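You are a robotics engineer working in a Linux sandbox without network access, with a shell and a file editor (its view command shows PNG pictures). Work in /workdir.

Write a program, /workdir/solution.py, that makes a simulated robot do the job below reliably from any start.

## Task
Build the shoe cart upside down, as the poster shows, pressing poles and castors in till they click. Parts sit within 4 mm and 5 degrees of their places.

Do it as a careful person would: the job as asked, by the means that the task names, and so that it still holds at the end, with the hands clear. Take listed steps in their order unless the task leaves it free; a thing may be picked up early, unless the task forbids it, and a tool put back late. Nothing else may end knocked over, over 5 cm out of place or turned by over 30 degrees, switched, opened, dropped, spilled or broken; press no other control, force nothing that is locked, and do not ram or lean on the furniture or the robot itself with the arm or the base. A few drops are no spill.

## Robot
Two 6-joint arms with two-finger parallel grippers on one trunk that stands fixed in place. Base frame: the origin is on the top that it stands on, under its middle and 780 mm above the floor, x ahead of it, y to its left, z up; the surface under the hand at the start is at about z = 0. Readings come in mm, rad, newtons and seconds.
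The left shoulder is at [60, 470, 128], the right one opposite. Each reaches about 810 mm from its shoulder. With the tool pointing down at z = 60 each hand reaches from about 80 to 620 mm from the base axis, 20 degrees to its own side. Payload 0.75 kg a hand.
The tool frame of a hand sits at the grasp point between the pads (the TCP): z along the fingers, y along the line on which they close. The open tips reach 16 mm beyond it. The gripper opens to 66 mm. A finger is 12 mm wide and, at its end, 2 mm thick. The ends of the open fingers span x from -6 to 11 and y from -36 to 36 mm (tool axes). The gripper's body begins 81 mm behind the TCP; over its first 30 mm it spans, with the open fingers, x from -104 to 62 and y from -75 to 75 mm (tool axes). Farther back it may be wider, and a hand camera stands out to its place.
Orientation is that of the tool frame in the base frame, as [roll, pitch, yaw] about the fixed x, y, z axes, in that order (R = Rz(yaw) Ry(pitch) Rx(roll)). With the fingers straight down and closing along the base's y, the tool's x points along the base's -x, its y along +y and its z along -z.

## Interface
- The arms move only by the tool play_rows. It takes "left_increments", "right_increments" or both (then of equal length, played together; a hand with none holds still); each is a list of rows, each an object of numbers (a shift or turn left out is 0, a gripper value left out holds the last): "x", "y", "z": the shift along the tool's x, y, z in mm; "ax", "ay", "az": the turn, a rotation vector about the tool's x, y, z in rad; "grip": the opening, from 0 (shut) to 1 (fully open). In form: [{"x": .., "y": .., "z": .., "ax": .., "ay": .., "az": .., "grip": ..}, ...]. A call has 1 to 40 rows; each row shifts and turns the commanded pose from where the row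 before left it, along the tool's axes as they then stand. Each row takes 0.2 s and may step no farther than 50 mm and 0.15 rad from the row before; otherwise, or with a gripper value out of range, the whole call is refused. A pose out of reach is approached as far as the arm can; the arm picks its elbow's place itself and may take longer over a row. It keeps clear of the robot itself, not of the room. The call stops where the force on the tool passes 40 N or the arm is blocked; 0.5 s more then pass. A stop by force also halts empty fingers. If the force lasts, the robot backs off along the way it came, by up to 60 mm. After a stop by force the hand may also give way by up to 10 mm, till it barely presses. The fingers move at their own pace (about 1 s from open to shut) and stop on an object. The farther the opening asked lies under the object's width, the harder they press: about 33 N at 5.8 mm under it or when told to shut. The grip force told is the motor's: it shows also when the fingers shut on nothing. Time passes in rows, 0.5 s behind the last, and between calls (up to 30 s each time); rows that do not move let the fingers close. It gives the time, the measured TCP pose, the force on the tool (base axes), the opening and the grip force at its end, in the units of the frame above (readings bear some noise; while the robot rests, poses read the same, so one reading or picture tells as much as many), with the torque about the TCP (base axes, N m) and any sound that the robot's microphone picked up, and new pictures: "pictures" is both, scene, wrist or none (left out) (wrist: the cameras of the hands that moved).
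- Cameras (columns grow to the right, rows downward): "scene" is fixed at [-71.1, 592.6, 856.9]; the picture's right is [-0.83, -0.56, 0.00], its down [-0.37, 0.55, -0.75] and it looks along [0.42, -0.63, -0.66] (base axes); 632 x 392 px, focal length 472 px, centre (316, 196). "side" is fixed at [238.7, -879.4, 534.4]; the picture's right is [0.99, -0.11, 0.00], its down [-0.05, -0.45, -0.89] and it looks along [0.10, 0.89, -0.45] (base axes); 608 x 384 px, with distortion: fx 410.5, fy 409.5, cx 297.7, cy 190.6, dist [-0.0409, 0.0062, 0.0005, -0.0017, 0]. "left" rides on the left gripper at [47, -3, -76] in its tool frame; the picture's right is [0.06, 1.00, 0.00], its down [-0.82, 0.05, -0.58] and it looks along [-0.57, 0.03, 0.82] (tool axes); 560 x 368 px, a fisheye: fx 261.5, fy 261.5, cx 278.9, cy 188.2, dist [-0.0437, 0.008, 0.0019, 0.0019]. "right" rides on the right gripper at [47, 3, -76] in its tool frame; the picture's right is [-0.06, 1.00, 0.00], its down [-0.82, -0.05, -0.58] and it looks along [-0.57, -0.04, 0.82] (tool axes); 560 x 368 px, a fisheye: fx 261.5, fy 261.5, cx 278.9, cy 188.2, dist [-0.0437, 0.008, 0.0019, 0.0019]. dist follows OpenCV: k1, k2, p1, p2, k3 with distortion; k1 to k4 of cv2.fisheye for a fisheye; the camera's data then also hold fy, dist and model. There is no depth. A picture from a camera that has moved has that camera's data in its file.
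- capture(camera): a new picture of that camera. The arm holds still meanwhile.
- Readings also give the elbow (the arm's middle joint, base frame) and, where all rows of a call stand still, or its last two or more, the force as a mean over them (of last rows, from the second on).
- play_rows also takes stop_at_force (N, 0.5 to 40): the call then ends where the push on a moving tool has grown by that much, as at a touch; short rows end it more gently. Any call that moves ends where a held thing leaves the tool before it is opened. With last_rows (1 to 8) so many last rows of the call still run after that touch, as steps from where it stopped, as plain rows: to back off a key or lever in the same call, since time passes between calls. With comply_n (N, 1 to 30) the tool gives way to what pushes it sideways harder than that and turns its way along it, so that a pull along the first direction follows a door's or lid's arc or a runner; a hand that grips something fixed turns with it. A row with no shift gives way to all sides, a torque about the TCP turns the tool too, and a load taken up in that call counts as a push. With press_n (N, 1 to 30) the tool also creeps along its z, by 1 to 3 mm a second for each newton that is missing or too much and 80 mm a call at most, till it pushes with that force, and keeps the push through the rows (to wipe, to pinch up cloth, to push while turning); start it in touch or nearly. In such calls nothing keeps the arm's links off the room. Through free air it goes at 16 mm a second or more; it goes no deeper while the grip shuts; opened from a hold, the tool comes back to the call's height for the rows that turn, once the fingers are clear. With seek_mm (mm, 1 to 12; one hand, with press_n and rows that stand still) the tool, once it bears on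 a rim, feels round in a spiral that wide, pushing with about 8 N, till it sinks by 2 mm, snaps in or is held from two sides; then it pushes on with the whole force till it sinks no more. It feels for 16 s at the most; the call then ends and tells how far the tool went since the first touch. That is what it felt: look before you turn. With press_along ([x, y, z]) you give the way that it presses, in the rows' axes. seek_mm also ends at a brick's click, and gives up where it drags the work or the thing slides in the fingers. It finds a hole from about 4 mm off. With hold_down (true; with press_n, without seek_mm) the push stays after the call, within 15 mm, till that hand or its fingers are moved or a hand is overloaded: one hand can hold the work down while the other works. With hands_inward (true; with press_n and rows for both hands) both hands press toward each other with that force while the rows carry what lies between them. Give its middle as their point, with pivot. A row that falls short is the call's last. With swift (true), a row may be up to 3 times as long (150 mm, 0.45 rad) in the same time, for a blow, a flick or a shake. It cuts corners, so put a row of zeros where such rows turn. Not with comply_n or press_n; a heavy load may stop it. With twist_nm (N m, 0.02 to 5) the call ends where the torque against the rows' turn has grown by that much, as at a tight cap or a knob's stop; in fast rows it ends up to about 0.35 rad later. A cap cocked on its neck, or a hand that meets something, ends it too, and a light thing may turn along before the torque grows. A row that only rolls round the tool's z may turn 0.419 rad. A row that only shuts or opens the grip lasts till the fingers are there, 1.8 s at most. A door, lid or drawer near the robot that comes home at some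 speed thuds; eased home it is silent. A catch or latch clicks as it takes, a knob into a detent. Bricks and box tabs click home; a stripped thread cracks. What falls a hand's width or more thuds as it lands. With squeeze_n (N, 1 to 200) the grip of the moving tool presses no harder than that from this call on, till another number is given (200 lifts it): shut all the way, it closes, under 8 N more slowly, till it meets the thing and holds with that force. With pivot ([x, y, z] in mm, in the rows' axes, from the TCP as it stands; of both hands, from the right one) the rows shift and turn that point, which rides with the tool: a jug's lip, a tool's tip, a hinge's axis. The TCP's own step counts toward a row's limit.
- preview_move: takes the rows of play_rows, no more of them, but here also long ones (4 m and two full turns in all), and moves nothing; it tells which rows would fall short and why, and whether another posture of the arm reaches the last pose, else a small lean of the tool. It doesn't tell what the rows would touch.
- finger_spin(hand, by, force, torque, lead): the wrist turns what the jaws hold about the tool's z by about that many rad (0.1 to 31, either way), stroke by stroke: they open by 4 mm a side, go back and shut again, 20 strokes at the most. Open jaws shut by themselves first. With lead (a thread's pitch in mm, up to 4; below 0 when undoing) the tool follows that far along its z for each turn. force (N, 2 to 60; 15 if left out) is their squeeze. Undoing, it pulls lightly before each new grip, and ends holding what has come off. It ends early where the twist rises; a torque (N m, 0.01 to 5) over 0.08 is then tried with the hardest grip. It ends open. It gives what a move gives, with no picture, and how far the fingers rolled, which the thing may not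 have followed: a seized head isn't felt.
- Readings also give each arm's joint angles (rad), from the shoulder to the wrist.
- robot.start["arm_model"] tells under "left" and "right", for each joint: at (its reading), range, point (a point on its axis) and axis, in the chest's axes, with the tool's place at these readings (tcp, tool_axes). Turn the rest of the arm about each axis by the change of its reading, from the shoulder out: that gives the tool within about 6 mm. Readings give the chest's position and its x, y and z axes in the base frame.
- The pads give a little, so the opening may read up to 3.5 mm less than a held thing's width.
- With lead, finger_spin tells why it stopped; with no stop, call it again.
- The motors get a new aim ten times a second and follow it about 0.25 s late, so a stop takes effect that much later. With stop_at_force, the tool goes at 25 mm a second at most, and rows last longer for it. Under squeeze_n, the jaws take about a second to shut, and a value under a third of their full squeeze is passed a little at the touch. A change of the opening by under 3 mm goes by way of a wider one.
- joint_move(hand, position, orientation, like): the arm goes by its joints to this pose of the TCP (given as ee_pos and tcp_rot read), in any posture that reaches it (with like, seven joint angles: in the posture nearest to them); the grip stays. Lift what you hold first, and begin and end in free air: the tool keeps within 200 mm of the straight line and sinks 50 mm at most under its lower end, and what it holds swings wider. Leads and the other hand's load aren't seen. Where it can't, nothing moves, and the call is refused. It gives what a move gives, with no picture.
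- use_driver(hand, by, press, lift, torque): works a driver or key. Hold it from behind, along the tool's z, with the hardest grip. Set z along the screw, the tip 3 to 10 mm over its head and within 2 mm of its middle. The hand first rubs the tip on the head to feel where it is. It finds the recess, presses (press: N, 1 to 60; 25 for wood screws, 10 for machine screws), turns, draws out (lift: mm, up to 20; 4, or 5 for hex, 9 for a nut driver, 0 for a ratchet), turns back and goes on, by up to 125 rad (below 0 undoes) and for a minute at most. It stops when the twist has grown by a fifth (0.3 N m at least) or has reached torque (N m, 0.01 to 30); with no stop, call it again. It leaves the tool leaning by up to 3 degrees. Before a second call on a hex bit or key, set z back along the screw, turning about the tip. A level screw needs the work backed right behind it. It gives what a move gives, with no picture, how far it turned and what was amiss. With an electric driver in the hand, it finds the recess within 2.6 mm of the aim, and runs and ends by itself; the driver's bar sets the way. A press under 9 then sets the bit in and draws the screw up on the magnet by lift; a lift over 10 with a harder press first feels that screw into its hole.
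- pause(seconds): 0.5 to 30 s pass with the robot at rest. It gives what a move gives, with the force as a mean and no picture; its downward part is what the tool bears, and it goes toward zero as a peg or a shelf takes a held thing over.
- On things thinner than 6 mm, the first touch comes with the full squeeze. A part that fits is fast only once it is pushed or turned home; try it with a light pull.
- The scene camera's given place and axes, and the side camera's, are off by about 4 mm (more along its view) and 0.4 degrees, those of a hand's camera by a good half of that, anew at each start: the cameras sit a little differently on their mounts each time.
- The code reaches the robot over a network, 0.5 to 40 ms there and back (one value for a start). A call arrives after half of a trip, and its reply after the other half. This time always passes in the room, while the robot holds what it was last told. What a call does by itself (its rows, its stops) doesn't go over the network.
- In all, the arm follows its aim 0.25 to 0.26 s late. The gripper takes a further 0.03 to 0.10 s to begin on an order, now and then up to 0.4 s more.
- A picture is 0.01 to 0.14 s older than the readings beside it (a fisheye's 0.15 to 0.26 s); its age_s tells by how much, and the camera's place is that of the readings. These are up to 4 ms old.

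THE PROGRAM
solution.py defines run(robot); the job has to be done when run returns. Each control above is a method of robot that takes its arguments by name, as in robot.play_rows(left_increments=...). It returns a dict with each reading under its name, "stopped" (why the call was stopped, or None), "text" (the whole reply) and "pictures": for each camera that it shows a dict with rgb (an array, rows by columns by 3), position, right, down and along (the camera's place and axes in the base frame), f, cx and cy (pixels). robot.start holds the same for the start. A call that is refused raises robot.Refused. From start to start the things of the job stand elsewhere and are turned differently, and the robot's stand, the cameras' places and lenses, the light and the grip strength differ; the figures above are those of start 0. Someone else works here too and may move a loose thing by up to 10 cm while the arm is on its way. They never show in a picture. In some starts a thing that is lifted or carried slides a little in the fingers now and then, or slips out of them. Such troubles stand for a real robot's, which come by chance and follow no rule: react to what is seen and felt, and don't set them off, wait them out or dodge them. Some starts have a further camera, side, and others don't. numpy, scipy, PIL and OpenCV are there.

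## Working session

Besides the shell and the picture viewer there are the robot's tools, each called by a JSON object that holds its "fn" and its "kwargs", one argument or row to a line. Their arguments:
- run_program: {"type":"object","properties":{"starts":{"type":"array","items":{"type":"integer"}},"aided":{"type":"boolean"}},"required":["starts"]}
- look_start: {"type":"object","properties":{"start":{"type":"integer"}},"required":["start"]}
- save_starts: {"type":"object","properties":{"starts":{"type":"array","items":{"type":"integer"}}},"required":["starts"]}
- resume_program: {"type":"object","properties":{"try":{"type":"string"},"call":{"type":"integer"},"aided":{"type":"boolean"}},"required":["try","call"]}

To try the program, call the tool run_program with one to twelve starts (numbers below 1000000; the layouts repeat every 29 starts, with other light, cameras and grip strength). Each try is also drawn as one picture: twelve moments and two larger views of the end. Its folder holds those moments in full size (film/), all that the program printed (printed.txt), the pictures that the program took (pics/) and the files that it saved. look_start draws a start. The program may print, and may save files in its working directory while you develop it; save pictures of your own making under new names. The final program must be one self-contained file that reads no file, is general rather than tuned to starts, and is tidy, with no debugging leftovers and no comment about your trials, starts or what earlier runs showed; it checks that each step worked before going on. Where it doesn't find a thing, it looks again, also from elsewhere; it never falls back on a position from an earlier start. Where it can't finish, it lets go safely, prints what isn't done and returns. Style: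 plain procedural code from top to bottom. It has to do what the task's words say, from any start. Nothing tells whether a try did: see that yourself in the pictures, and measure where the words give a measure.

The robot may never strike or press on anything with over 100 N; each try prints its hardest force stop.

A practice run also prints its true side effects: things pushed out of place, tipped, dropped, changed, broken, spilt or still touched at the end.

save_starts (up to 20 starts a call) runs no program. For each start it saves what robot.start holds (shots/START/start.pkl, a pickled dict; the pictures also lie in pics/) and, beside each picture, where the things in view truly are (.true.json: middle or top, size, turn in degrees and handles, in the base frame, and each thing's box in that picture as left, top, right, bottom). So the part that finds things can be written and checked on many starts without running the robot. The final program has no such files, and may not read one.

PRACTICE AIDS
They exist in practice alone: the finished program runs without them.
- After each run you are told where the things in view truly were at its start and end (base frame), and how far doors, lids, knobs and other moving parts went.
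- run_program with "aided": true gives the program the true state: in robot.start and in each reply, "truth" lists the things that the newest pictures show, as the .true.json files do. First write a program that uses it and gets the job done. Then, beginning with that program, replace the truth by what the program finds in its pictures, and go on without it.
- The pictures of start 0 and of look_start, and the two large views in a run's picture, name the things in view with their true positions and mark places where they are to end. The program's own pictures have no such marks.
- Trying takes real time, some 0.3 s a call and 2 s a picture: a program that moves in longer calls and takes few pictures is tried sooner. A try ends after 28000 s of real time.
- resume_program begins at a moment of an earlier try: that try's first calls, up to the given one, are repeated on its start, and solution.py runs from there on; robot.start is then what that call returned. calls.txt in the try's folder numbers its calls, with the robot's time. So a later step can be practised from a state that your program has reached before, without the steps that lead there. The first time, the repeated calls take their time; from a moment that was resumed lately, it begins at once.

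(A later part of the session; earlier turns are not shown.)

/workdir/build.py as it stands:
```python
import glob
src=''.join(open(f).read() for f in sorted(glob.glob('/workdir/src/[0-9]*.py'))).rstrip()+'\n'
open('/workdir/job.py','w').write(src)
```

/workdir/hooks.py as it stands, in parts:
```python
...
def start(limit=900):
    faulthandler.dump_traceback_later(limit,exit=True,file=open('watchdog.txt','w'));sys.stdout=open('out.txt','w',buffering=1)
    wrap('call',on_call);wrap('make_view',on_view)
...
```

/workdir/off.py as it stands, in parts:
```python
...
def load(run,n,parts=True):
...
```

```bash
cd /workdir; cat src/80_*.py src/82_*.py src/84_*.py src/95_*.py; cat off.py t30.py
```

```text
# ---------------------------------------------------------------- ways to hold a part

def grips(kind, centres, angles, depth, width, cost=0, firm=True):
    """Tool poses in a part's frame. A centre's y is the line of closing, its z the way of approach.

    The centre lies depth beyond the TCP. Only a firm grip serves to fit the part.
    """
    poses = [C @ ry(angle * DEG) @ rz(flip) @ shift(x=-3, z=-depth)
             for C, angle, flip in product(np.reshape(centres, (-1, 4, 4)), angles, (0, np.pi))]
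    return [Record(pose=T, width=width, cost=cost, firm=firm) for T in poses
            if clearance(balls_at(SHAPES[kind], inv(T)), PALM.blocks) > 10]


def across(heights):
    return shift(z=heights) @ ry(90 * DEG)


def round_wheels(angles):
    return AXLE @ rz((np.array(angles) - 90) * DEG)


GRIPS = {
    "pole": (grips("pole", across(140), (-40, -20, 0, 20, 40), 4, 16)
             + grips("pole", across([105, 175]), (-40, -20, 0, 20, 40), 4, 16, .6)
             + grips("pole", across(140), (-20, 0, 20), 11, 16, 1.2)),
    "sleeve": (grips("sleeve", across(17), (0, 20, 40, 60), 8, 22)
               + grips("sleeve", across(26), (-30, -15, 0, 15, 25, 35, 45, 60), 8, 22, .2)
               + grips("sleeve", across(26), (75, 90), 6, 22, .2)
               + grips("sleeve", shift(z=17) @ rx(90 * DEG), (0,), 9, 34, 1, False)),
    "castor": (grips("castor", shift(3, 0, 46), steps(40, 200, 20), 3, 35)
               + grips("castor", shift(11.7, 0, 46), steps(-150, 30, 30), 1, 35, 2, False)
               + grips("castor", round_wheels([-45, -30, -15, 0]), steps(0, 340, 20), 6, 43, .3)
               + grips("castor", round_wheels([-75, -60, 15]), steps(0, 340, 20), 6, 43, 1.2, False)
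               + grips("castor", rz(steps(0, 330, 30) * DEG) @ across(9), (0, -30, -60), 10, 8, 1.5, False))}
SPINS, END_OVER_END = rz(steps(0, 345, 15) * DEG), shift(z=34) @ rx(np.pi)
# The turns that leave a part as it was, and those that it may be fitted with.
ALIKE = {"pole": SPINS, "sleeve": np.vstack([SPINS, SPINS @ END_OVER_END]), "castor": SPINS[:1]}
FITTING = {**ALIKE, "castor": SPINS}
# How high in the cart each part's lower end sits, and how far it slides to get there.
SEAT = {"pole": 8, "blue shelf": 268, "sleeve": 302, "castor": 321}
ENTRY = {"pole": 26, "blue shelf": 48, "sleeve": 14, "castor": 15}
SPARE = 16  # by how much the fingers open wider than the part


def column(records, name):
    return np.array([vars(record)[name] for record in records])


def present_grip(part):
    return Record(pose=inv(part.pose), width=part.grip.width, cost=0, firm=part.grip.firm)


def seat_of(kind, corner):
    return S.white.pose @ shift(*SOCKETS[corner], SEAT[kind])


def tightness(room):
    return np.where(room > -1.5, 2.5 * np.clip(1 - room / 8, 0, None) ** 2, np.inf)


def way_costs(hand, kind, some_grips, stations, blocks):
    """By grip and turn, the cost of passing through tool poses given by station, grip and turn."""
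    q, possible = posture(hand, np.array(stations))
    possible = possible.all(0) & (sweep(q, q[0]).max(0) < 300)
    costs, widths = np.full(possible.shape, np.inf), column(some_grips, "width")
    holds = inv(column(some_grips, "pose"))
    for width in np.unique(widths[possible.any(1)]):
        i, j = np.nonzero(possible & (widths == width)[:, None])
        wide, narrow = (tightness(arm_clearance(hand, q[:, i, j], width + spare, blocks).min(0))
                        for spare in (SPARE, SPARE / 2))
        own = tightness(forearm_clearance(hand, q[:, i, j], kind, holds[i]).min(0) - 10)
        costs[i, j] = strain(q[:, i, j]).max(0) + np.minimum(wide, narrow + 1) + own
    return costs + column(some_grips, "cost")[:, None]


def picking_costs(hand, part):
    T = part.pose @ ALIKE[part.kind] @ column(GRIPS[part.kind], "pose")[:, None]
    stations = [T, backed(T, 25), backed(T, 60), raised(T, 45)]
    costs = way_costs(hand, part.kind, GRIPS[part.kind], stations, obstacles(but=part))
    return costs + .5 * (1 + T[..., 2, 2])


def fitting_costs(hand, kind, some_grips, corner):
    """Grips are the better the more plainly the hand's own camera sees the part meet its seat."""
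    seat = seat_of(kind, corner)
    T = seat @ FITTING[kind] @ column(some_grips, "pose")[:, None]
    costs = way_costs(hand, kind, some_grips, [T, backed(T, 45), raised(T, ENTRY[kind] + 30)], obstacles())
    cameras, (lens, usable) = T @ S.mount[hand], S.blank[hand]
    seen = sample(usable, project(lens, apply(inv(cameras), [seat[:3, 3]])))[..., 0]
    dip = np.arcsin(unit(cameras[..., :3, 3] - seat[:3, 3])[..., 2]) / DEG
    costs += 2 * (1 - seen) + ((dip - 38) / 40) ** 2
    return np.where(column(some_grips, "firm")[:, None], costs, np.inf)


def taking_costs(kind, held):
    """By grip and turn, how tightly the other hand's fingers pass those that hold the part."""
    T = inv(held.pose) @ ALIKE[kind] @ column(GRIPS[kind], "pose")[:, None]
    costs, widths = np.full(T.shape[:2], np.inf), column(GRIPS[kind], "width")
    for width in np.unique(widths):
        some = (T[..., 2, 2] < .05) & (widths == width)[:, None]
        if some.any():
            room = np.min([clearance(balls_at(finger_shape(width + mine), backed(T[some], back)),
                                     finger_shape(held.width + its).blocks, 14)
                           for mine, back, its in ((0, 0, 0), (0, 0, SPARE), (SPARE, 0, 0), (SPARE, 15, 0))], 0)
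            costs[some] = np.where(room > 4.5, ((14 - room) / 6) ** 2 + 1.5 * (1 + T[some][:, 2, 2]) ** 2, np.inf)
    return costs + column(GRIPS[kind], "cost")[:, None] + 2.5


@lru_cache(None)
def taking_table(kind):
    return np.array([taking_costs(kind, held).min(1) for held in GRIPS[kind]])


def finishing_costs(kind, corner):
    """By hand and grip, the cost of getting a held part fitted, with up to three hand-overs."""
    costs = {hand: fitting_costs(hand, kind, GRIPS[kind], corner).min(1) for hand in OTHER}
    for _ in range(3):
        costs = {hand: np.minimum(costs[hand], (taking_table(kind) + costs[OTHER[hand]]).min(1))
                 for hand in OTHER}
    return costs


def best_pick(kind, onward):
    """The part, hand and grip that come cheapest, given the costs of going on with each grip."""
    choices = []
    for part, hand in product(of_kind(kind, "table"), OTHER):
        costs = picking_costs(hand, part) + onward[hand][:, None]
        costs += part.misses * (1 + S.random.random(costs.shape))
        i, j = np.unravel_index(costs.argmin(), costs.shape)
        choices.append((costs[i, j], part, hand, GRIPS[kind][i], ALIKE[kind][j]))
    cost, part, hand, grip, turn_alike = min(choices, key=lambda c: c[0], default=[np.inf] * 5)
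    if cost == np.inf:
        raise Trouble(f"no {kind} can be picked up")
    part.pose = part.pose @ turn_alike
    return part, hand, grip


# ---------------------------------------------------------------- picking up and handing over

def own_view(hand):
    """A new view whose camera counts as being just where its arm says."""
    return held_still(take(hand)[0])


def registered(view, item):
    """The view with its camera moved so that the thing, where it is known to be, suits the picture."""
    found = search([held_still(view)], item)
    return with_pose(view, item.pose @ inv(found.poses[0]) @ view.pose), found.scores[0]


def in_fingers(part, slack=1):
    """A held part, which may have slid or turned between the pads."""
    return thing([part], tool(part.on), slack * np.array([3, .7, 3, .015, .07, .015]))


def check_hold(hand):
    """Make sure that the hand still holds its part; else that is lost, somewhere below."""
    part = S.held[hand]
    if opening(hand) < part.grip.width / 2:
        point, S.held[hand] = middle_of(part), None
        lose(part, point)
        raise Trouble(f"the {part.kind} slipped out of the {hand} hand")


def lose(part, point):
    forget(part)
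    S.missing.append((part.kind, point))


def look_in_hand(part):
    """See how the part sits between the fingers."""
    hand, view = part.on, own_view(part.on)
    check_hold(hand)
    found = search([view], in_fingers(part))
    if found.scores[0] < .5:
        found = max(found, search([view], in_fingers(part, 3), seeds=6), key=lambda f: f.scores[0])
    part.pose = inv(tool(hand)) @ found.places[0]


def grasp(hand, part, grip):
    """Shut the fingers and make sure that they hold the part as they should."""
    set_fingers(hand, 0)
    if not -5 < opening(hand) - grip.width < 4:
        set_fingers(hand, grip.width + SPARE)
        withdraw(hand)
        raise Trouble(f"the {hand} hand did not get hold of the {part.kind}")
    S.held[hand], part.on, part.pose, part.grip = part, hand, inv(grip.pose), grip


def withdraw(hand, length=45):
    glide(hand, backed(tool(hand), length), 12)


def open_for(hand, T, width, blocks):
    """Open the fingers for a part of that width, less wide where things stand close."""
    q = reach(hand, np.array([T, backed(T, 25)]))
    wide, narrow = (arm_clearance(hand, q, width + spare, blocks).min() for spare in (SPARE, SPARE / 2))
    set_fingers(hand, width + (SPARE if wide > min(narrow - 1, 3) else SPARE / 2))


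def approach(hand, grip, locate):
    """Bring the open fingers round a part, led by looks that tell its pose as this arm sees it."""
    for back in (40, 32, 32):
        goal = locate() @ grip.pose
        off = norm(apply(inv(tool(hand)), [goal[:3, 3]])[0, :2])
        if back < 40 and off < 2.5:
            break
        glide(hand, backed(goal, back), 12)
        settle(hand, backed(goal, back), goal, 1.2)
    glide(hand, goal, 7)


def pick(part, hand, grip):
    def locate():
        found = search([own_view(hand)], loose(part, part.pose, 6, .06))
        if found.scores[0] < .45:
            lose(part, middle_of(part))
            raise Trouble(f"the {part.kind} is not where it was")
        part.pose = found.places[0]
        return part.pose

    part.misses += 1
    rest(OTHER[hand])
    open_for(hand, part.pose @ grip.pose, grip.width, obstacles(but=part))
    travel(hand, reach(hand, backed(part.pose @ grip.pose, 60)))
    approach(hand, grip, locate)
    part.inspected = False
    grasp(hand, part, grip)
    glide(hand, raised(tool(hand), 45), 8)
    look_in_hand(part)


def meeting(part, grip):
    """Postures for the giver and, a little short of the part, the taker; or None."""
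    giver, taker, n = part.on, OTHER[part.on], 8000
    T = frame(Rotation.random(n, S.random).as_matrix(), S.random.uniform((150, -220, 130), (480, 280, 520), (n, 3)))
    G = T @ part.pose @ grip.pose
    given, possible = posture(giver, np.array([T, backed(T, 45)]))
    taken, also = posture(taker, np.array([G, backed(G, 65)]))
    some = np.flatnonzero(possible.all(0) & also.all(0) & (sweep(*given) < 200) & (sweep(*taken) < 250))
    costs = 2 * (strain(given).max(0) + strain(taken).max(0)) + sweep(given[0], S.q[giver]) / 900 + T[:, 2, 3] / 250
    blocks = obstacles(but=part)
    some = some[(arm_clearance(giver, given[:, some], opening(giver), blocks, part, True).min(0) > 25)
                & (arm_clearance(taker, taken[:, some], 66, blocks, None, True).min(0) > 25)]
    for k in some[costs[some].argsort()][:60]:
        bulk = blocks_of(arm_bodies(giver, given[0, k])[:2] + [(PALM, T[k])])
        if arm_clearance(taker, taken[:, k], grip.width + SPARE, bulk).min() > 10:
            return given[0, k], taken[1, k]
    return None


def hand_over(part, costs):
    """Pass the part to the other hand, by the cheapest grip for which the two can meet."""
    giver, taker, kind = part.on, OTHER[part.on], part.kind
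    for i, j in np.c_[np.unravel_index(costs.argsort(None)[:12], costs.shape)]:
        grip = Record(**{**vars(GRIPS[kind][i]), "pose": ALIKE[kind][j] @ GRIPS[kind][i].pose})
        postures = costs[i, j] < np.inf and meeting(part, grip)
        if postures:
            break
    else:
        raise Trouble(f"no way to hand the {kind} over")

    def locate():
        look_in_hand(part)
        view, item = take(taker)[0], loose(part, place_of(part), 7, .04)
        found = fit([registered(view, item)[0]], [loose(part, place_of(part), .2, .002)])
        if found.scores[0] < .4:
            raise Trouble(f"the {taker} hand does not see the {kind}")
        return view.pose @ inv(found.cameras[0]) @ found.places[0]

    rest(taker)
    set_fingers(taker, grip.width + SPARE)
    travel(giver, postures[0])
    travel(taker, postures[1])
    width = part.grip.width
    approach(taker, grip, locate)
    grasp(taker, part, grip)
    S.held[giver] = None
    relax(giver)
    set_fingers(giver, width + SPARE)
    withdraw(giver)
    look_in_hand(part)


# ---------------------------------------------------------------- fitting a part to the cart

def cart_about(pivot, slack, turn):
    return thing([S.white] + [p for p in S.parts if p.on == "cart"], pivot, np.repeat([slack, turn], 3))


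def narrowed(view, point, radius):
    """The view with no more than what lies round the point."""
    local = apply(inv(view.pose), [point])[0]
    rows, columns = np.indices(view.usable.shape)
    x, y = project(view.lens, local)
    near = np.hypot(columns - x, rows - y) < radius * view.lens["f"] / norm(local)
    return Record(**{**vars(view), "usable": view.usable * near, "spread": view.spread / 4})


def watch(hand, point):
    """Bring the free hand's camera to see the point from the side. Gives its view, or None."""
    eye = (tool(hand) @ S.mount[hand])[:3, 3]
    views = (look_at(OTHER[hand], point, distance, (8, 55), [eye]) for distance in (130, 200, 300))
    return next((view for view in views if view), None)


def sight(part, corner, watcher):
    """Measure the held part and its seat in its arm's frame. Gives the seat and the watcher's view."""
    hand, seat, own = part.on, seat_of(part.kind, corner), own_view(part.on)
    check_hold(hand)
    side = with_pose(take(OTHER[hand])[0], watcher.pose)
    part.pose = inv(tool(hand)) @ search([own], in_fingers(part)).places[0]
    held, cart = in_fingers(part, .5), cart_about(seat, 6, .015)
    starts = [(side, cart)]
    if "registered" not in vars(watcher):
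        side = registered(side, cart_about(seat, 7, .02))[0]
        by_own = search([own], cart).poses[0] @ inv(seat)
        by_side = tool(hand) @ inv(search([held_still(side)], thing([part], tool(hand), np.repeat([8, .01], 3))).poses[0])
        starts = [(with_pose(side, move @ side.pose), with_pose(cart, move @ seat)) for move in (by_own, by_side)]
    found = max((fit([own, side], [held, cart]) for side, cart in starts), key=lambda f: f.scores.sum())
    part.pose, S.white.pose = inv(tool(hand)) @ found.places[0], found.places[1]
    side, seat = with_pose(side, found.cameras[1]), seat_of(part.kind, corner)
    side.registered = True
    rim = (seat @ shift(z=ENTRY[part.kind]))[:3, 3]
    near = fit([narrowed(view, (rim + place_of(part)[:3, 3]) / 2, 38) for view in (own, side)],
               [thing([part], place_of(part), np.repeat([1, .004], 3)), cart_about(seat, 1.5, .002)], (3, 2, 2))
    if min(found.scores) < .35:
        raise Trouble(f"the {part.kind} or its seat is not seen")
    part.pose = inv(tool(hand)) @ near.places[0]
    return near.poses[1], side


def home_for(part, seat):
    """The tool pose at which the held part, heading as it does now, would sit on the seat."""
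    R = inv(seat) @ place_of(part)
    return seat @ rz(np.arctan2(R[1, 0] - R[0, 1], R[0, 0] + R[1, 1])) @ inv(part.pose)


def height_over(seat, part):
    return (inv(seat) @ place_of(part))[2, 3]


def line_up(part, corner, watcher):
    """Bring the part's lower end just over its seat's rim. Gives the seat and the watcher's view."""
    hand, entry = part.on, ENTRY[part.kind]
    for k in range(5):
        seat, watcher = sight(part, corner, watcher)
        off = inv(seat) @ place_of(part)
        if k and norm(off[:2, 3]) < .6 + .15 * k and norm(off[:2, 2]) < .025 and off[2, 3] < entry + 8:
            break
        home = home_for(part, seat)
        goal = at(seat[:3, 2] * (entry + 5)) @ home
        glide(hand, goal, 7)
        settle(hand, goal, home, .6)
    return seat, watcher


def press(part, seat, aside=(0, 0)):
    """Lead the part down onto its seat, pushing harder as it is held up, though only lightly
    while it is still on the rim. Gives how far it has stayed over the seat."""
    hand, entry, clicks = part.on, ENTRY[part.kind], S.clicks
    home, down = home_for(part, seat @ shift(*aside)), -seat[:3, 2]
    q = S.q[hand]
    way = np.where(reach(hand, at(3 * down) @ tool(hand)) > q, 1, -1)
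    step = np.clip(1000 * down @ jacobian(hand, q).T @ bend_under(hand, q, 5 * down), 2, 5)
    push, height = 0, height_over(seat, part)
    for _ in range(28):
        q = reach(hand, at(-down * (height - step)) @ home)
        drive(hand, [q + lead(hand, q, way) + S.trim[hand] + bend_under(hand, q, push * down)], 4)
        last, height = height, height_over(seat, part)
        push += 4 * (last - height < step / 3)
        if S.clicks > clicks or push > (26 if height < entry - 4 else 8) or (part.kind == "sleeve" and push > 8):
            break
    relax(hand)
    return height


def insert(part, corner):
    """Fit the held part at its corner, and let go of it."""
    hand, kind, entry = part.on, part.kind, ENTRY[part.kind]
    costs = fitting_costs(hand, kind, [present_grip(part)], corner)[0]
    home = seat_of(kind, corner) @ FITTING[kind][costs.argmin()] @ inv(part.pose)
    if (home @ part.pose)[2, 2] < 0:
        part.pose = part.pose @ END_OVER_END
    rest(OTHER[hand])
    travel(hand, reach(hand, raised(home, entry + 28)))
    watcher = watch(hand, (seat_of(kind, corner) @ shift(z=entry + 8))[:3, 3])
    if not watcher:
        raise Trouble(f"the {kind}'s seat cannot be watched")
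    clicks = S.clicks
    for aside in ((0, 0), (0, 0), (1.5, 0), (-1, 1.2), (-1, -1.2)):
        seat, watcher = line_up(part, corner, watcher)
        height = press(part, seat, aside)
        if S.clicks > clicks or (kind == "sleeve" and height < 5):
            break
        glide(hand, raised(tool(hand), entry + 6 - height), 6)
    else:
        raise Trouble(f"the {kind} does not go in")
    part.pose = shift(*SOCKETS[corner], SEAT[kind]) @ inv(seat) @ home_for(part, seat) @ part.pose
    part.on, part.corner, S.held[hand] = "cart", corner, None
    set_fingers(hand, part.grip.width + SPARE)
    withdraw(hand)


def deliver(part, corner, onward):
    """Hand the part over till a hand holds it so that it can fit it, then fit it."""
    for _ in range(5):
        held = present_grip(part)
        passing = taking_costs(part.kind, held) + onward[OTHER[part.on]][:, None]
        if fitting_costs(part.on, part.kind, [held], corner).min() < passing.min():
            return insert(part, corner)
        hand_over(part, passing)
    raise Trouble(f"found no grip to fit the {part.kind} with")


# ---------------------------------------------------------------- the job

def begin(robot):
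    S.robot, S.reply, S.cameras = robot, robot.start, list(robot.start["pictures"])
    S.random, S.clicks, S.margin = np.random.default_rng(0), 0, 30
    S.clutter_height = 85  # till the parts are found, they may stand anywhere
    S.parts, S.white_tint, S.command, S.trim, S.mount = [], {}, {}, {}, {}
    S.blank, S.missing = {}, []
    S.q = {hand: read_joints(hand) for hand in OTHER}
    S.errors = {hand: 0 * ERROR_SPREAD for hand in OTHER}
    S.held = {hand: None for hand in OTHER}
    for hand in OTHER:
        read = frame(Rotation.from_euler("xyz", S.reply[hand + "_tcp_rot"]).as_matrix(),
                     S.reply[hand + "_ee_pos"])
        S.mount[hand] = inv(read) @ camera_pose(S.reply["pictures"][hand])
        measure_mount(hand)
    for hand in OTHER:
        take_up(hand)
    S.white, S.blue = (new_part(kind, shift(z=-500)) for kind in ("white shelf", "blue shelf"))
"""offline helpers"""
import os;os.environ['OMP_NUM_THREADS']='1'
import build,job,pickle,json,glob,time,tab
from job import *
np.set_printoptions(suppress=True,linewidth=200,precision=2)
def fake(s):
    st=pickle.load(open(f'/workdir/shots/{s}/start.pkl','rb'))
    S.reply=st;S.q={h:read_joints(h) for h in OTHER};S.errors={h:0*ERROR_SPREAD for h in OTHER};S.parts=[];S.held={h:None for h in OTHER};S.rack=None
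    S.random=np.random.default_rng(0);S.margin=16;S.white_tint={};S.blank={};S.clutter_height=45
    S.mount={h:inv(frame(Rotation.from_euler('xyz',st[h+'_tcp_rot']).as_matrix(),st[h+'_ee_pos']))@camera_pose(st['pictures'][h]) for h in OTHER}
    return st
def picture(v,scale=1,gamma=.7):
    im=((v.lens['rgb']/255.)**gamma*255).astype(np.uint8);return cv2.resize(im,None,fx=scale,fy=scale,interpolation=cv2.INTER_CUBIC)
COLS=[(255,0,0),(0,255,0),(255,0,255),(0,255,255),(255,255,0)]
def draw(v,groups,cam=None,scale=2,others=()):
    im=picture(v,scale)
    for k,b in enumerate(groups):
        for p in edges(v,v.pose if cam is None else cam,b,sum(groups[:k]+groups[k+1:],list(others)))[1]:
            x,y=((p+.5)*scale-.5).round().astype(int);im[y:y+1+(scale>2),x:x+1+(scale>2)]=COLS[k%5]
    return im
def crop(im,v,p,scale,half,cam=None,size=None):
    x,y=((project(v.lens,apply(inv(v.pose if cam is None else cam),[p])[0])+.5)*scale).astype(int);half=int(half*scale)
    x=int(np.clip(x,0,im.shape[1]));y=int(np.clip(y,0,im.shape[0]))
    im=np.pad(im,((half,half),(half,half),(0,0)))[y:y+2*half,x:x+2*half];return cv2.resize(im,(size,size),interpolation=cv2.INTER_AREA) if size else im
def save(ims,out='/workdir/v/a.png',cols=2):
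    h=max(i.shape[0] for i in ims);w=max(i.shape[1] for i in ims);M=np.zeros((h*-(-len(ims)//cols),w*cols,3),np.uint8)
    for k,i in enumerate(ims): M[k//cols*h:k//cols*h+i.shape[0],k%cols*w:k%cols*w+i.shape[1]]=i if i.ndim==3 else i[...,None]
    cv2.imwrite(out,M[...,::-1])
def label(im,t):
    im=np.ascontiguousarray(im);cv2.putText(im,str(t),(3,12),0,.42,(255,255,0),1,cv2.LINE_AA);return im
def load(run,n,parts=True):
    d=pickle.load(open(glob.glob(f'/workdir/runs/{run}/views/%03d.pkl'%n)[0],'rb'))
    S.q=d['q'];S.errors=d['errors'];S.mount=d['mount'];S.white_tint=d.get('white',{'left':np.array([5.18,-.01,.03]),'right':np.array([5.13,-.03,.03])});S.blank={};S.clutter_height=45;S.reply={h+'_finger_gap':d['gaps'][h] for h in OTHER}
    S.held={h:None for h in OTHER};S.random=getattr(S,'random',None) or np.random.default_rng(0);S.margin=18
    if parts:
        S.parts=[]
        for k,on,T in d['parts']: new_part(k,T).was=on
        if S.parts: S.white,S.blue=S.parts[:2]
    v=make_view(d['camera'],d['lens']);v.truth=d['truth'];v.n=n;return v
from off import *
import sys
def scene(run,n):
    v=load(run,n)
    for p in S.parts:
        if p.was in OTHER: p.on=p.was;p.pose=inv(tool(p.on))@p.pose;S.held[p.on]=p;part=p
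        if p.was=='cart': p.on='cart';p.pose=inv(S.white.pose)@p.pose
    corner=int(np.argmin([norm(seat_of(part.kind,c)[:2,3]-place_of(part)[:2,3]) for c in range(4)]))
    return v,part,corner
if __name__=='__main__':
  ims=[]
  for a in sys.argv[1:]:
    s,n=a.split(':');v,part,corner=scene('024_start'+s,int(n));seat=seat_of('pole',corner)@shift(z=26)
    g=grid(steps(-24,24,1),steps(-24,24,1),[0]);
    row=[label(crop(draw(v,[[body(part)],[body(S.white)]],None,2),v,seat[:3,3],2,70,size=245),a)]
    for item,pt,rad in ((cart_about(seat,1,1),seat[:3,3],400),(cart_about(seat,1,1),seat[:3,3],30),(thing([part],place_of(part),np.ones(6)),place_of(part)[:3,3],20)):
        R=v.pose[:3,:3];moves=at(g[:,[1,0,2]]@R.T)
        nv=narrowed(v,pt,rad)
        A=agreement([nv],item,moves,1.2).reshape(49,49)
        im=cv2.resize(np.dstack([np.clip(A*250,0,255)]*3).astype(np.uint8),None,fx=5,fy=5,interpolation=0);k=np.unravel_index(A.argmax(),A.shape);cv2.circle(im,(k[1]*5+2,k[0]*5+2),6,(255,0,0));row.append(label(im,'%.2f'%A.max()))
    ims+=row
  save(ims,cols=8)
```

View /workdir/start0/pics/000_scene.png

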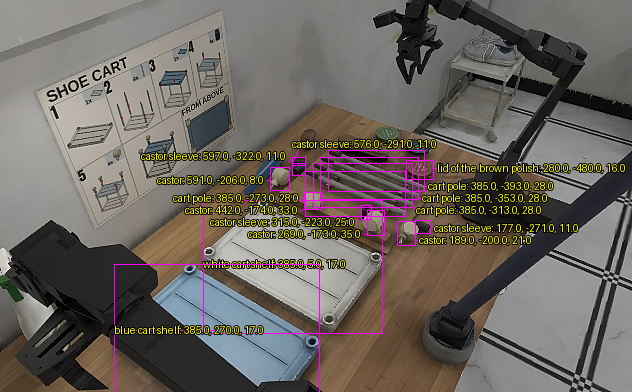

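```bash
cd /workdir; cat start0/pics/000_scene.true.json 2>/dev/null | head -c 5000; ls start0/pics runs | head -120; cat runs/024_start17/out.txt | cut -c1-220 | head -150
```

```text
runs:
003_start0
004_start0
004_start6
004_start9
005_start0
006_start0
006_start6
006_start9
007_start0
007_start6
007_start9
008_start0
009_start0
010_start0
011_start0
012_start0
013_start0
014_start0
015_start0
016_start0
017_start0
018_start0
019_start0
020_start0
020_start4
021_start0
021_start4
022_start12
022_start17
022_start25
022_start4
022_start6
022_start9
023_start6
024_start12
024_start17
024_start4
024_start6
025_start6
026_start6

start0/pics:
000_left.json
000_left.png
000_right.json
000_right.png
000_scene.json
000_scene.png
000_side.json
000_side.png
[44 139s] CHECKPOINT state_44.pkl
[44 139s] > survey ('pole', 'castor', 'sleeve')
[62 185s]  > inspect castor [ 140.2 -159.8   19.6]
[68 208s]  < inspect v23 [ 131.6 -112.1   21.3] 0.84 0.23
[68 209s] < survey v23 ['white shelf@[332.  56.  17.]', 'blue shelf@[339. 321.  17.]', 'pole@[ 335. -341.   29.]', 'pole@[ 335. -262.   29.]', 'pole@[ 334. -222.   30.]', 'pole@[ 289. -301.   30.]', 'rack@[ 338. -282.   
[68 209s] CHECKPOINT state_68.pkl
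[68 210s] > pick pole@[ 334. -222.   30.] right w16 [ -4.   0. 175.] z[1. 0. 0.]
[73 226s]  locate v24 0.78 0.77 [ 4.4  1.2 58.6  0.   0.3 -0.2]
[79 240s]  locate v25 0.77 0.77 [ 2.9  0.5 41.1  0.  -0.4 -0.5]
[84 248s]  locate v26 0.77 0.76 [-0.5  1.2 30.   0.2  0.5  0.6]
[85 250s]  arrived [ 0.5 -0.2 -0.2 -0.1 -0.2  0.1]
[85 250s]  > grasp right gap 32.1
[86 253s]  < grasp 13.3
[89 262s]  < look_in_hand v27 0.75 [ 1.   0.4  0.6 -0.8 -0.1  0.4]
[89 262s] < pick gap 13.3
[89 262s] > insert pole right 0
[98 297s]  < sight v30 off [-4.6  8.6 29.4] tilt [-0.2 -1.2] local [-0.  -0.3  0.3] sc [0.62, 0.64] [0.59, 0.57] sd [0.7 0.7 0.6]
[106 328s]  < sight v32 off [ 7.3  0.2 -0.9] tilt [-0.8 -0.5] local [-0.1 -0.   0. ] sc [0.64, 0.63] [0.64, 0.53] sd [0.6 0.6 1.1]
[114 356s]  < sight v34 off [ 0.1  1.  -0.2] tilt [ 0.5 -0.9] local [-0.  -0.  -0.1] sc [0.59, 0.6] [0.51, 0.47] sd [0.8 0.6 0.6]
[122 381s]  < sight v36 off [-0.1  1.1  0.1] tilt [-0.3 -0.3] local [ 0.  -0.1 -0.1] sc [0.6, 0.6] [0.53, 0.46] sd [0.8 0.6 0.6]
[130 408s]  < sight v38 off [ 1.1 -3.7  4.6] tilt [-0.2  1. ] local [-0.1  0.  -0.1] sc [0.6, 0.63] [0.49, 0.52] sd [0.8 0.6 0.8]
[142 446s]   HEARD ['heard: snap']
[143 448s]  < press height -8.12 [-0.5  0.8] F [-2.8 -4.5 -1.9]
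[145 451s] < insert
[145 451s] CHECKPOINT state_145.pkl
[145 451s] > pick pole@[ 335. -262.   29.] right w16 [ -4.   0. 141.] z[ 0.9  0.  -0.3]
[151 468s]  locate v39 0.76 0.76 [ 1.3 -3.1 59.8  0.4  0.3  0.4]
[156 475s]  locate v40 0.77 0.77 [ 3.7  3.3 38.6  0.1  0.   0.4]
[161 482s]  locate v41 0.75 0.75 [-2.9  0.3 30.5 -0.2  0.1 -0.2]
[164 485s]  arrived [0.6 0.3 0.4 0.1 0.3 0.1]
[164 485s]  > grasp right gap 32.3
[165 487s]  < grasp 14.1
[168 494s]  < look_in_hand v42 0.75 [ 1.   0.5  0.7 -0.   0.5 -0.1]
[168 494s] < pick gap 14.1
[168 494s] > insert pole right 2
[176 525s]  < sight v45 off [-1.2 23.3 25.1] tilt [0.3 0. ] local [-0.   0.1 -0. ] sc [0.62, 0.45] [0.65, 0.35] sd [0.8 0.8 0.7]
[184 553s]  < sight v47 off [ 1.8 -1.  -2.9] tilt [-0.3  0.6] local [-0.   0.1 -0.1] sc [0.59, 0.54] [0.63, 0.41] sd [0.9 0.8 1.2]
[192 571s]  < sight v49 off [ 4.2 -1.2  2. ] tilt [-0.2  0.4] local [-0.  -0.  -0.1] sc [0.51, 0.53] [0.46, 0.41] sd [0.9 0.8 1. ]
[200 592s]  < sight v51 off [0.2 1.8 2.8] tilt [ 0.5 -1. ] local [ 0.1 -0.2  0. ] sc [0.38, 0.49] [0.35, 0.36] sd [0.8 0.9 1. ]
[208 618s]  < sight v53 off [ 0.7 -4.   4.8] tilt [-0.5  1.3] local [-0.1  0.2 -0.2] sc [0.54, 0.55] [0.44, 0.42] sd [0.9 0.8 1.2]
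[226 668s]  < press height 1.24 [-2.3  2.8] F [-0.1 -0.3  0.3]
[231 679s]  < sight v55 off [-5.7  1.6  6.5] tilt [ 1.1 -1.2] local [-0.1 -0.   0.2] sc [0.53, 0.47] [0.43, 0.35] sd [1.  0.7 1.2]
[239 707s]  < sight v57 off [ 3.  -1.8  3. ] tilt [-0.4  0.7] local [-0.  -0.1  0. ] sc [0.45, 0.54] [0.38, 0.41] sd [0.9 0.8 1.2]
[247 737s]  ! sight the pole or its seat is not seen
[247 737s] ! insert the pole or its seat is not seen
Traceback (most recent call last):
  File "/workdir/hooks.py", line 41, in guarded
    try: f()
         ~^^
  File "solution.py", line 12, in go
    job.deliver(part,corner,on);checkpoint()
    ~~~~~~~~~~~^^^^^^^^^^^^^^^^
  File "/workdir/job.py", line 1743, in deliver
    return insert(part, corner)
  File "/workdir/hooks.py", line 52, in g
    try: r=f(*a,**k)
           ~^^^^^^^^
  File "/workdir/job.py", line 1724, in insert
    seat, watcher = line_up(part, corner, watcher)
                    ~~~~~~~^^^^^^^^^^^^^^^^^^^^^^^
  File "/workdir/job.py", line 1679, in line_up
    seat, watcher = sight(part, corner, watcher)
                    ~~~~~^^^^^^^^^^^^^^^^^^^^^^^
  File "/workdir/hooks.py", line 52, in g
    try: r=f(*a,**k)
           ~^^^^^^^^
  File "/workdir/job.py", line 1660, in sight
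    raise Trouble(f"the {part.kind} or its seat is not seen")
job.Trouble: the pole or its seat is not seen
[247 737s] end
```

```bash
cd /workdir; cat tab.py; python3 - <<'E'
import json,glob
for s in range(29):
    d={}
    for f in glob.glob(f'shots/{s}/pics/*.true.json')+glob.glob(f'shots/{s}/*.true.json'):
        j=json.load(open(f))
        for t in (j if isinstance(j,list) else j.get('things',j)):
            if 'shelf' in t['name']: d[t['name']]=t
    if s==0: print(d)
    print(s,[(k[:5],t['centre'],t.get('turn_deg',t.get('turn'))) for k,t in sorted(d.items())])
E
```

```text
import json,glob,sys,pickle
def things(s):
    T={}
    for f in glob.glob(f'shots/{s}/pics/*.true.json'):
        for t in json.load(open(f))['things']:
            T[(t['name'],tuple(t['centre']))]=t
    return sorted(T.values(),key=lambda t:(t['name'],t['centre']))
if __name__=='__main__':
  for s in range(0,30):
    T=things(s)
    d=pickle.load(open(f'shots/{s}/start.pkl','rb'))
    print('==',s,list(d['pictures']), d['chest position'], d['arm_model']['left']['point'][1])
    for nm in ['white cart shelf','blue cart shelf','cart pole','castor sleeve','castor']:
        print('  ',nm[:8].ljust(8),' | '.join('%d,%d,%d y%d t%d'%(*t['centre'],t['yaw'],t['tilt']) for t in T if t['name']==nm))
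{'white cart shelf': {'name': 'white cart shelf', 'centre': [385.0, 5.0, 17.0], 'size': [360.0, 230.0, 34.0], 'yaw': 0.0, 'tilt': 0, 'foot_top_z': [0.0, 34.0], 'box': [10, 10, 144, 184]}, 'blue cart shelf': {'name': 'blue cart shelf', 'centre': [385.0, 270.0, 17.0], 'size': [360.0, 230.0, 34.0], 'yaw': 0.0, 'tilt': 0, 'foot_top_z': [0.0, 34.0], 'box': [85, 1, 248, 219]}}
0 [('blue ', [385.0, 270.0, 17.0], None), ('white', [385.0, 5.0, 17.0], None)]
1 [('blue ', [385.0, 270.0, 17.0], None), ('white', [385.0, 5.0, 17.0], None)]
2 [('blue ', [385.0, 270.0, 17.0], None), ('white', [385.0, 5.0, 17.0], None)]
3 [('blue ', [385.0, 270.0, 17.0], None), ('white', [385.0, 5.0, 17.0], None)]
4 [('blue ', [455.0, 290.0, 31.0], None), ('white', [382.0, 113.0, 17.0], None)]
5 [('blue ', [385.0, 320.0, 17.0], None), ('white', [385.0, 55.0, 17.0], None)]
6 [('blue ', [385.0, 270.0, 17.0], None), ('white', [385.0, 5.0, 17.0], None)]
7 [('blue ', [385.0, 270.0, 17.0], None), ('white', [384.0, 15.0, 17.0], None)]
8 [('blue ', [385.0, 270.0, 17.0], None), ('white', [385.0, 5.0, 17.0], None)]
9 [('blue ', [385.0, 270.0, 17.0], None), ('white', [385.0, 5.0, 17.0], None)]
10 [('blue ', [335.0, 270.0, 17.0], None), ('white', [335.0, 5.0, 17.0], None)]
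11 [('blue ', [385.0, 270.0, 17.0], None), ('white', [385.0, 10.0, 17.0], None)]
12 [('blue ', [385.0, 270.0, 17.0], None), ('white', [385.0, 8.0, 21.0], None)]
13 [('blue ', [335.0, 270.0, 17.0], None), ('white', [335.0, 8.0, 17.0], None)]
14 [('blue ', [385.0, 270.0, 17.0], None), ('white', [385.0, 5.0, 17.0], None)]
15 [('blue ', [385.0, 270.0, 17.0], None), ('white', [385.0, 10.0, 17.0], None)]
16 [('blue ', [385.0, 270.0, 17.0], None), ('white', [385.0, 9.0, 17.0], None)]
17 [('blue ', [343.0, 319.0, 17.0], None), ('white', [335.0, 55.0, 17.0], None)]
18 [('blue ', [385.0, 320.0, 17.0], None), ('white', [385.0, 55.0, 17.0], None)]
19 [('blue ', [385.0, 270.0, 17.0], None), ('white', [385.0, 5.0, 17.0], None)]
20 [('blue ', [385.0, 270.0, 17.0], None), ('white', [385.0, 5.0, 17.0], None)]
21 [('blue ', [435.0, 293.0, 38.0], None), ('white', [385.0, 110.0, 17.0], None)]
22 [('blue ', [335.0, 270.0, 17.0], None), ('white', [349.0, 19.0, 21.0], None)]
23 [('blue ', [385.0, 270.0, 17.0], None), ('white', [385.0, 5.0, 17.0], None)]
24 [('blue ', [385.0, 320.0, 17.0], None), ('white', [385.0, 63.0, 17.0], None)]
25 [('blue ', [385.0, 320.0, 17.0], None), ('white', [385.0, 55.0, 17.0], None)]
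26 [('blue ', [347.0, 319.0, 17.0], None), ('white', [333.0, 73.0, 17.0], None)]
27 [('blue ', [385.0, 270.0, 17.0], None), ('white', [385.0, 6.0, 17.0], None)]
28 [('blue ', [385.0, 270.0, 17.0], None), ('white', [385.0, 7.0, 17.0], None)]
```

```bash
cd /workdir; ls runs/019_start0 runs/019_start0/film; cat runs/019_start0/out.txt | cut -c1-200 | head -70; python3 -c "
import pickle
st=pickle.load(open('shots/0/start.pkl','rb'))
print([ (j['range']) for j in st['arm_model']['left']['joints']] if 'joints' in st['arm_model']['left'] else st['arm_model']['left'])"
```

```text
runs/019_start0:
calls.txt
film
film.png
out.txt
pics
printed.txt
solution.py
state.pkl
view_051.pkl
view_072.pkl
view_081.pkl
view_084.pkl
view_108.pkl
watchdog.txt

runs/019_start0/film:
00_69s.png
01_82s.png
02_93s.png
03_102s.png
04_112s.png
05_126s.png
06_137s.png
07_142s.png
08_148s.png
09_173s.png
10_183s.png
11_188s.png
[48] 12 [0.2 0.5 0.9 0.3 0.1 0.2]
[51] 18.8 33.4 [-0.4  0.8 -0.1  0.3 -0.1 -0. ]
[53] 15 [-0.8  0.   5.6 -0.5 -0.5 -0.3] 18.3 [4.49, -4.61, -3.79] [-0.23, 0.06, -0.05] [43.6 19.2 91.5 -1.2 65.6 41. ]
      {'name': 'blue cart shelf', 'centre': [386.0, 273.0, 44.0], 'yaw': 0.0, 'tilt': 14, 'foot_top_z': [0.0, 88.0]}
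[56] 30 [-0.4 -0.2  4.  -0.  -0.3  0. ] 18.3 [4.88, -3.55, -2.8] [-0.15, 0.05, -0.05] [35.4  8.2 98.8 13.2 61.7 27.3]
      {'name': 'blue cart shelf', 'centre': [386.0, 280.0, 71.0], 'yaw': 0.0, 'tilt': 29, 'foot_top_z': [0.0, 142.0]}
[59] 45 [-0.  -1.   4.8 -0.4 -0.2  0.3] 18.3 [4.76, -2.73, -3.36] [-0.15, -0.13, 0.01] [ 25.3   0.7 104.7  29.6  62.5  11.4]
      {'name': 'blue cart shelf', 'centre': [385.0, 289.0, 93.0], 'yaw': 0.0, 'tilt': 44, 'foot_top_z': [0.0, 185.0]}
[62] 60 [ 0.7 -0.7  4.8 -0.2 -0.4  0.2] 18.3 [4.29, -1.61, -3.22] [-0.05, -0.13, 0.1] [ 14.1  -3.1 110.2  46.7  67.7  -4.8]
      {'name': 'blue cart shelf', 'centre': [385.0, 294.0, 108.0], 'yaw': 0.0, 'tilt': 59, 'foot_top_z': [0.0, 216.0]}
[65] 75 [-0.3 -1.2  3.8 -0.5 -0.   0.2] 18.2 [0.5, -0.13, -1.46] [0.12, -0.16, 0.06] [  3.6  -2.7 115.1  61.   76.2 -19.4]
      {'name': 'blue cart shelf', 'centre': [386.0, 299.0, 115.0], 'yaw': 0.0, 'tilt': 73, 'foot_top_z': [0.0, 230.0]}
[68] 90 [ 0.3 -0.1  2.5 -0.3  0.1  0.2] 18.0 [0.44, -0.17, -0.27] [0.17, -0.04, 0.01] [ -4.    1.9 120.2  72.6  86.1 -32.7]
      {'name': 'blue cart shelf', 'centre': [386.0, 299.0, 116.0], 'yaw': 1.0, 'tilt': 86, 'foot_top_z': [0.0, 232.0]}
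      {'name': 'blue cart shelf', 'centre': [383.0, 365.0, 122.0], 'yaw': -6.0, 'tilt': 83, 'foot_top_z': [-1.0, 246.0]}
[79] [ 0.  -0.3  1.3 -0.  -0.2 -0. ]
[82] 0.0 [ 0.1 -0.3  1.9 -0.  -0.2 -0. ]
      {'name': 'blue cart shelf', 'centre': [275.0, 238.0, 32.0], 'yaw': -25.0, 'tilt': 5, 'foot_top_z': [0.0, 64.0]}
      {'name': 'blue cart shelf', 'centre': [275.0, 238.0, 32.0], 'yaw': -25.0, 'tilt': 5, 'foot_top_z': [0.0, 64.0]}
[90] 15 [-0.7 -0.7  1.   0.1  0.2  0.2] 0.0 [4.36, -1.5, 2.01] [0.08, 0.12, -0.01]
      {'name': 'blue cart shelf', 'centre': [275.0, 238.0, 32.0], 'yaw': -25.0, 'tilt': 5, 'foot_top_z': [0.0, 64.0]}
[93] 30 [ 0.2 -0.1  0.4  0.2  0.1  0. ] 0.0 [4.53, -1.05, 2.37] [0.05, 0.09, -0.01]
      {'name': 'blue cart shelf', 'centre': [275.0, 238.0, 32.0], 'yaw': -25.0, 'tilt': 5, 'foot_top_z': [0.0, 64.0]}
[96] 45 [ 0.3 -0.2  0.6 -0.   0.1 -0.2] 0.0 [4.97, -0.07, 1.72] [0.04, 0.06, -0.07]
      {'name': 'blue cart shelf', 'centre': [275.0, 238.0, 32.0], 'yaw': -25.0, 'tilt': 5, 'foot_top_z': [0.0, 64.0]}
[99] 60 [0.8 0.5 1.4 0.1 0.  0.2] 0.0 [-0.32, -0.16, 1.09] [0.05, -0.05, 0.03]
      {'name': 'blue cart shelf', 'centre': [275.0, 238.0, 32.0], 'yaw': -25.0, 'tilt': 5, 'foot_top_z': [0.0, 64.0]}
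[102] 75 [-0.4 -0.4  0.4  0.   0.2 -0.1] 0.0 [0.37, -0.33, 1.66] [0.1, -0.05, 0.09]
      {'name': 'blue cart shelf', 'centre': [275.0, 238.0, 32.0], 'yaw': -25.0, 'tilt': 5, 'foot_top_z': [0.0, 64.0]}
[105] 90 [-0.6 -0.1  1.1 -0.1 -0.1  0. ] 0.0 [-0.09, -0.8, 1.52] [0.07, 0.02, 0.08]
      {'name': 'blue cart shelf', 'centre': [275.0, 238.0, 32.0], 'yaw': -25.0, 'tilt': 5, 'foot_top_z': [0.0, 64.0]}
      {'name': 'blue cart shelf', 'centre': [275.0, 238.0, 32.0], 'yaw': -25.0, 'tilt': 5, 'foot_top_z': [0.0, 64.0]}
[112] 22 0.0 25.8
      {'name': 'blue cart shelf', 'centre': [275.0, 238.0, 32.0], 'yaw': -25.0, 'tilt': 5, 'foot_top_z': [0.0, 64.0]}
[115] 15 0.0 26.1
      {'name': 'blue cart shelf', 'centre': [275.0, 238.0, 32.0], 'yaw': -25.0, 'tilt': 5, 'foot_top_z': [0.0, 64.0]}
[118] 10 0.0 25.6
      {'name': 'blue cart shelf', 'centre': [275.0, 238.0, 32.0], 'yaw': -25.0, 'tilt': 5, 'foot_top_z': [0.0, 64.0]}
{'at': [-0.00209, -0.33632, 0.0, 1.58528, 0.00122, 1.90049, -0.00471], 'range': [[-3.05433, 3.05433], [-1.81514, 1.22173], [0.0, 0.0], [0.03491, 3.10669], [-3.05433, 3.05433], [-1.8326, 2.19911], [-3.05433, 3.05433]], 'point': [[60.0, 470.0, -48.0], [60.0, 470.0, 0.0], [60.0, 470.0, 0.0], [17.2, 469.9, 302.9], [206.9, 470.3, 366.2], [301.8, 470.5, 397.8], [301.0, 470.4, 293.0]], 'axis': [[0.0, 0.0, -1.0], [-0.0021, 1.0, 0.0], [0.0, 0.0, 0.0], [-0.0021, 1.0, 0.0], [-0.9486, -0.002, -0.3164], [-0.0017, 1.0, -0.0012], [0.0077, 0.0012, 1.0]], 'slides': [False, False, False, False, False, False, False], 'tcp': [300.3, 470.3, 198.1], 'tool_axes': [[-1.0, 0.0023, 0.0069], [0.0023, 1.0, -0.0012], [-0.0069, -0.0012, -1.0]]}
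```

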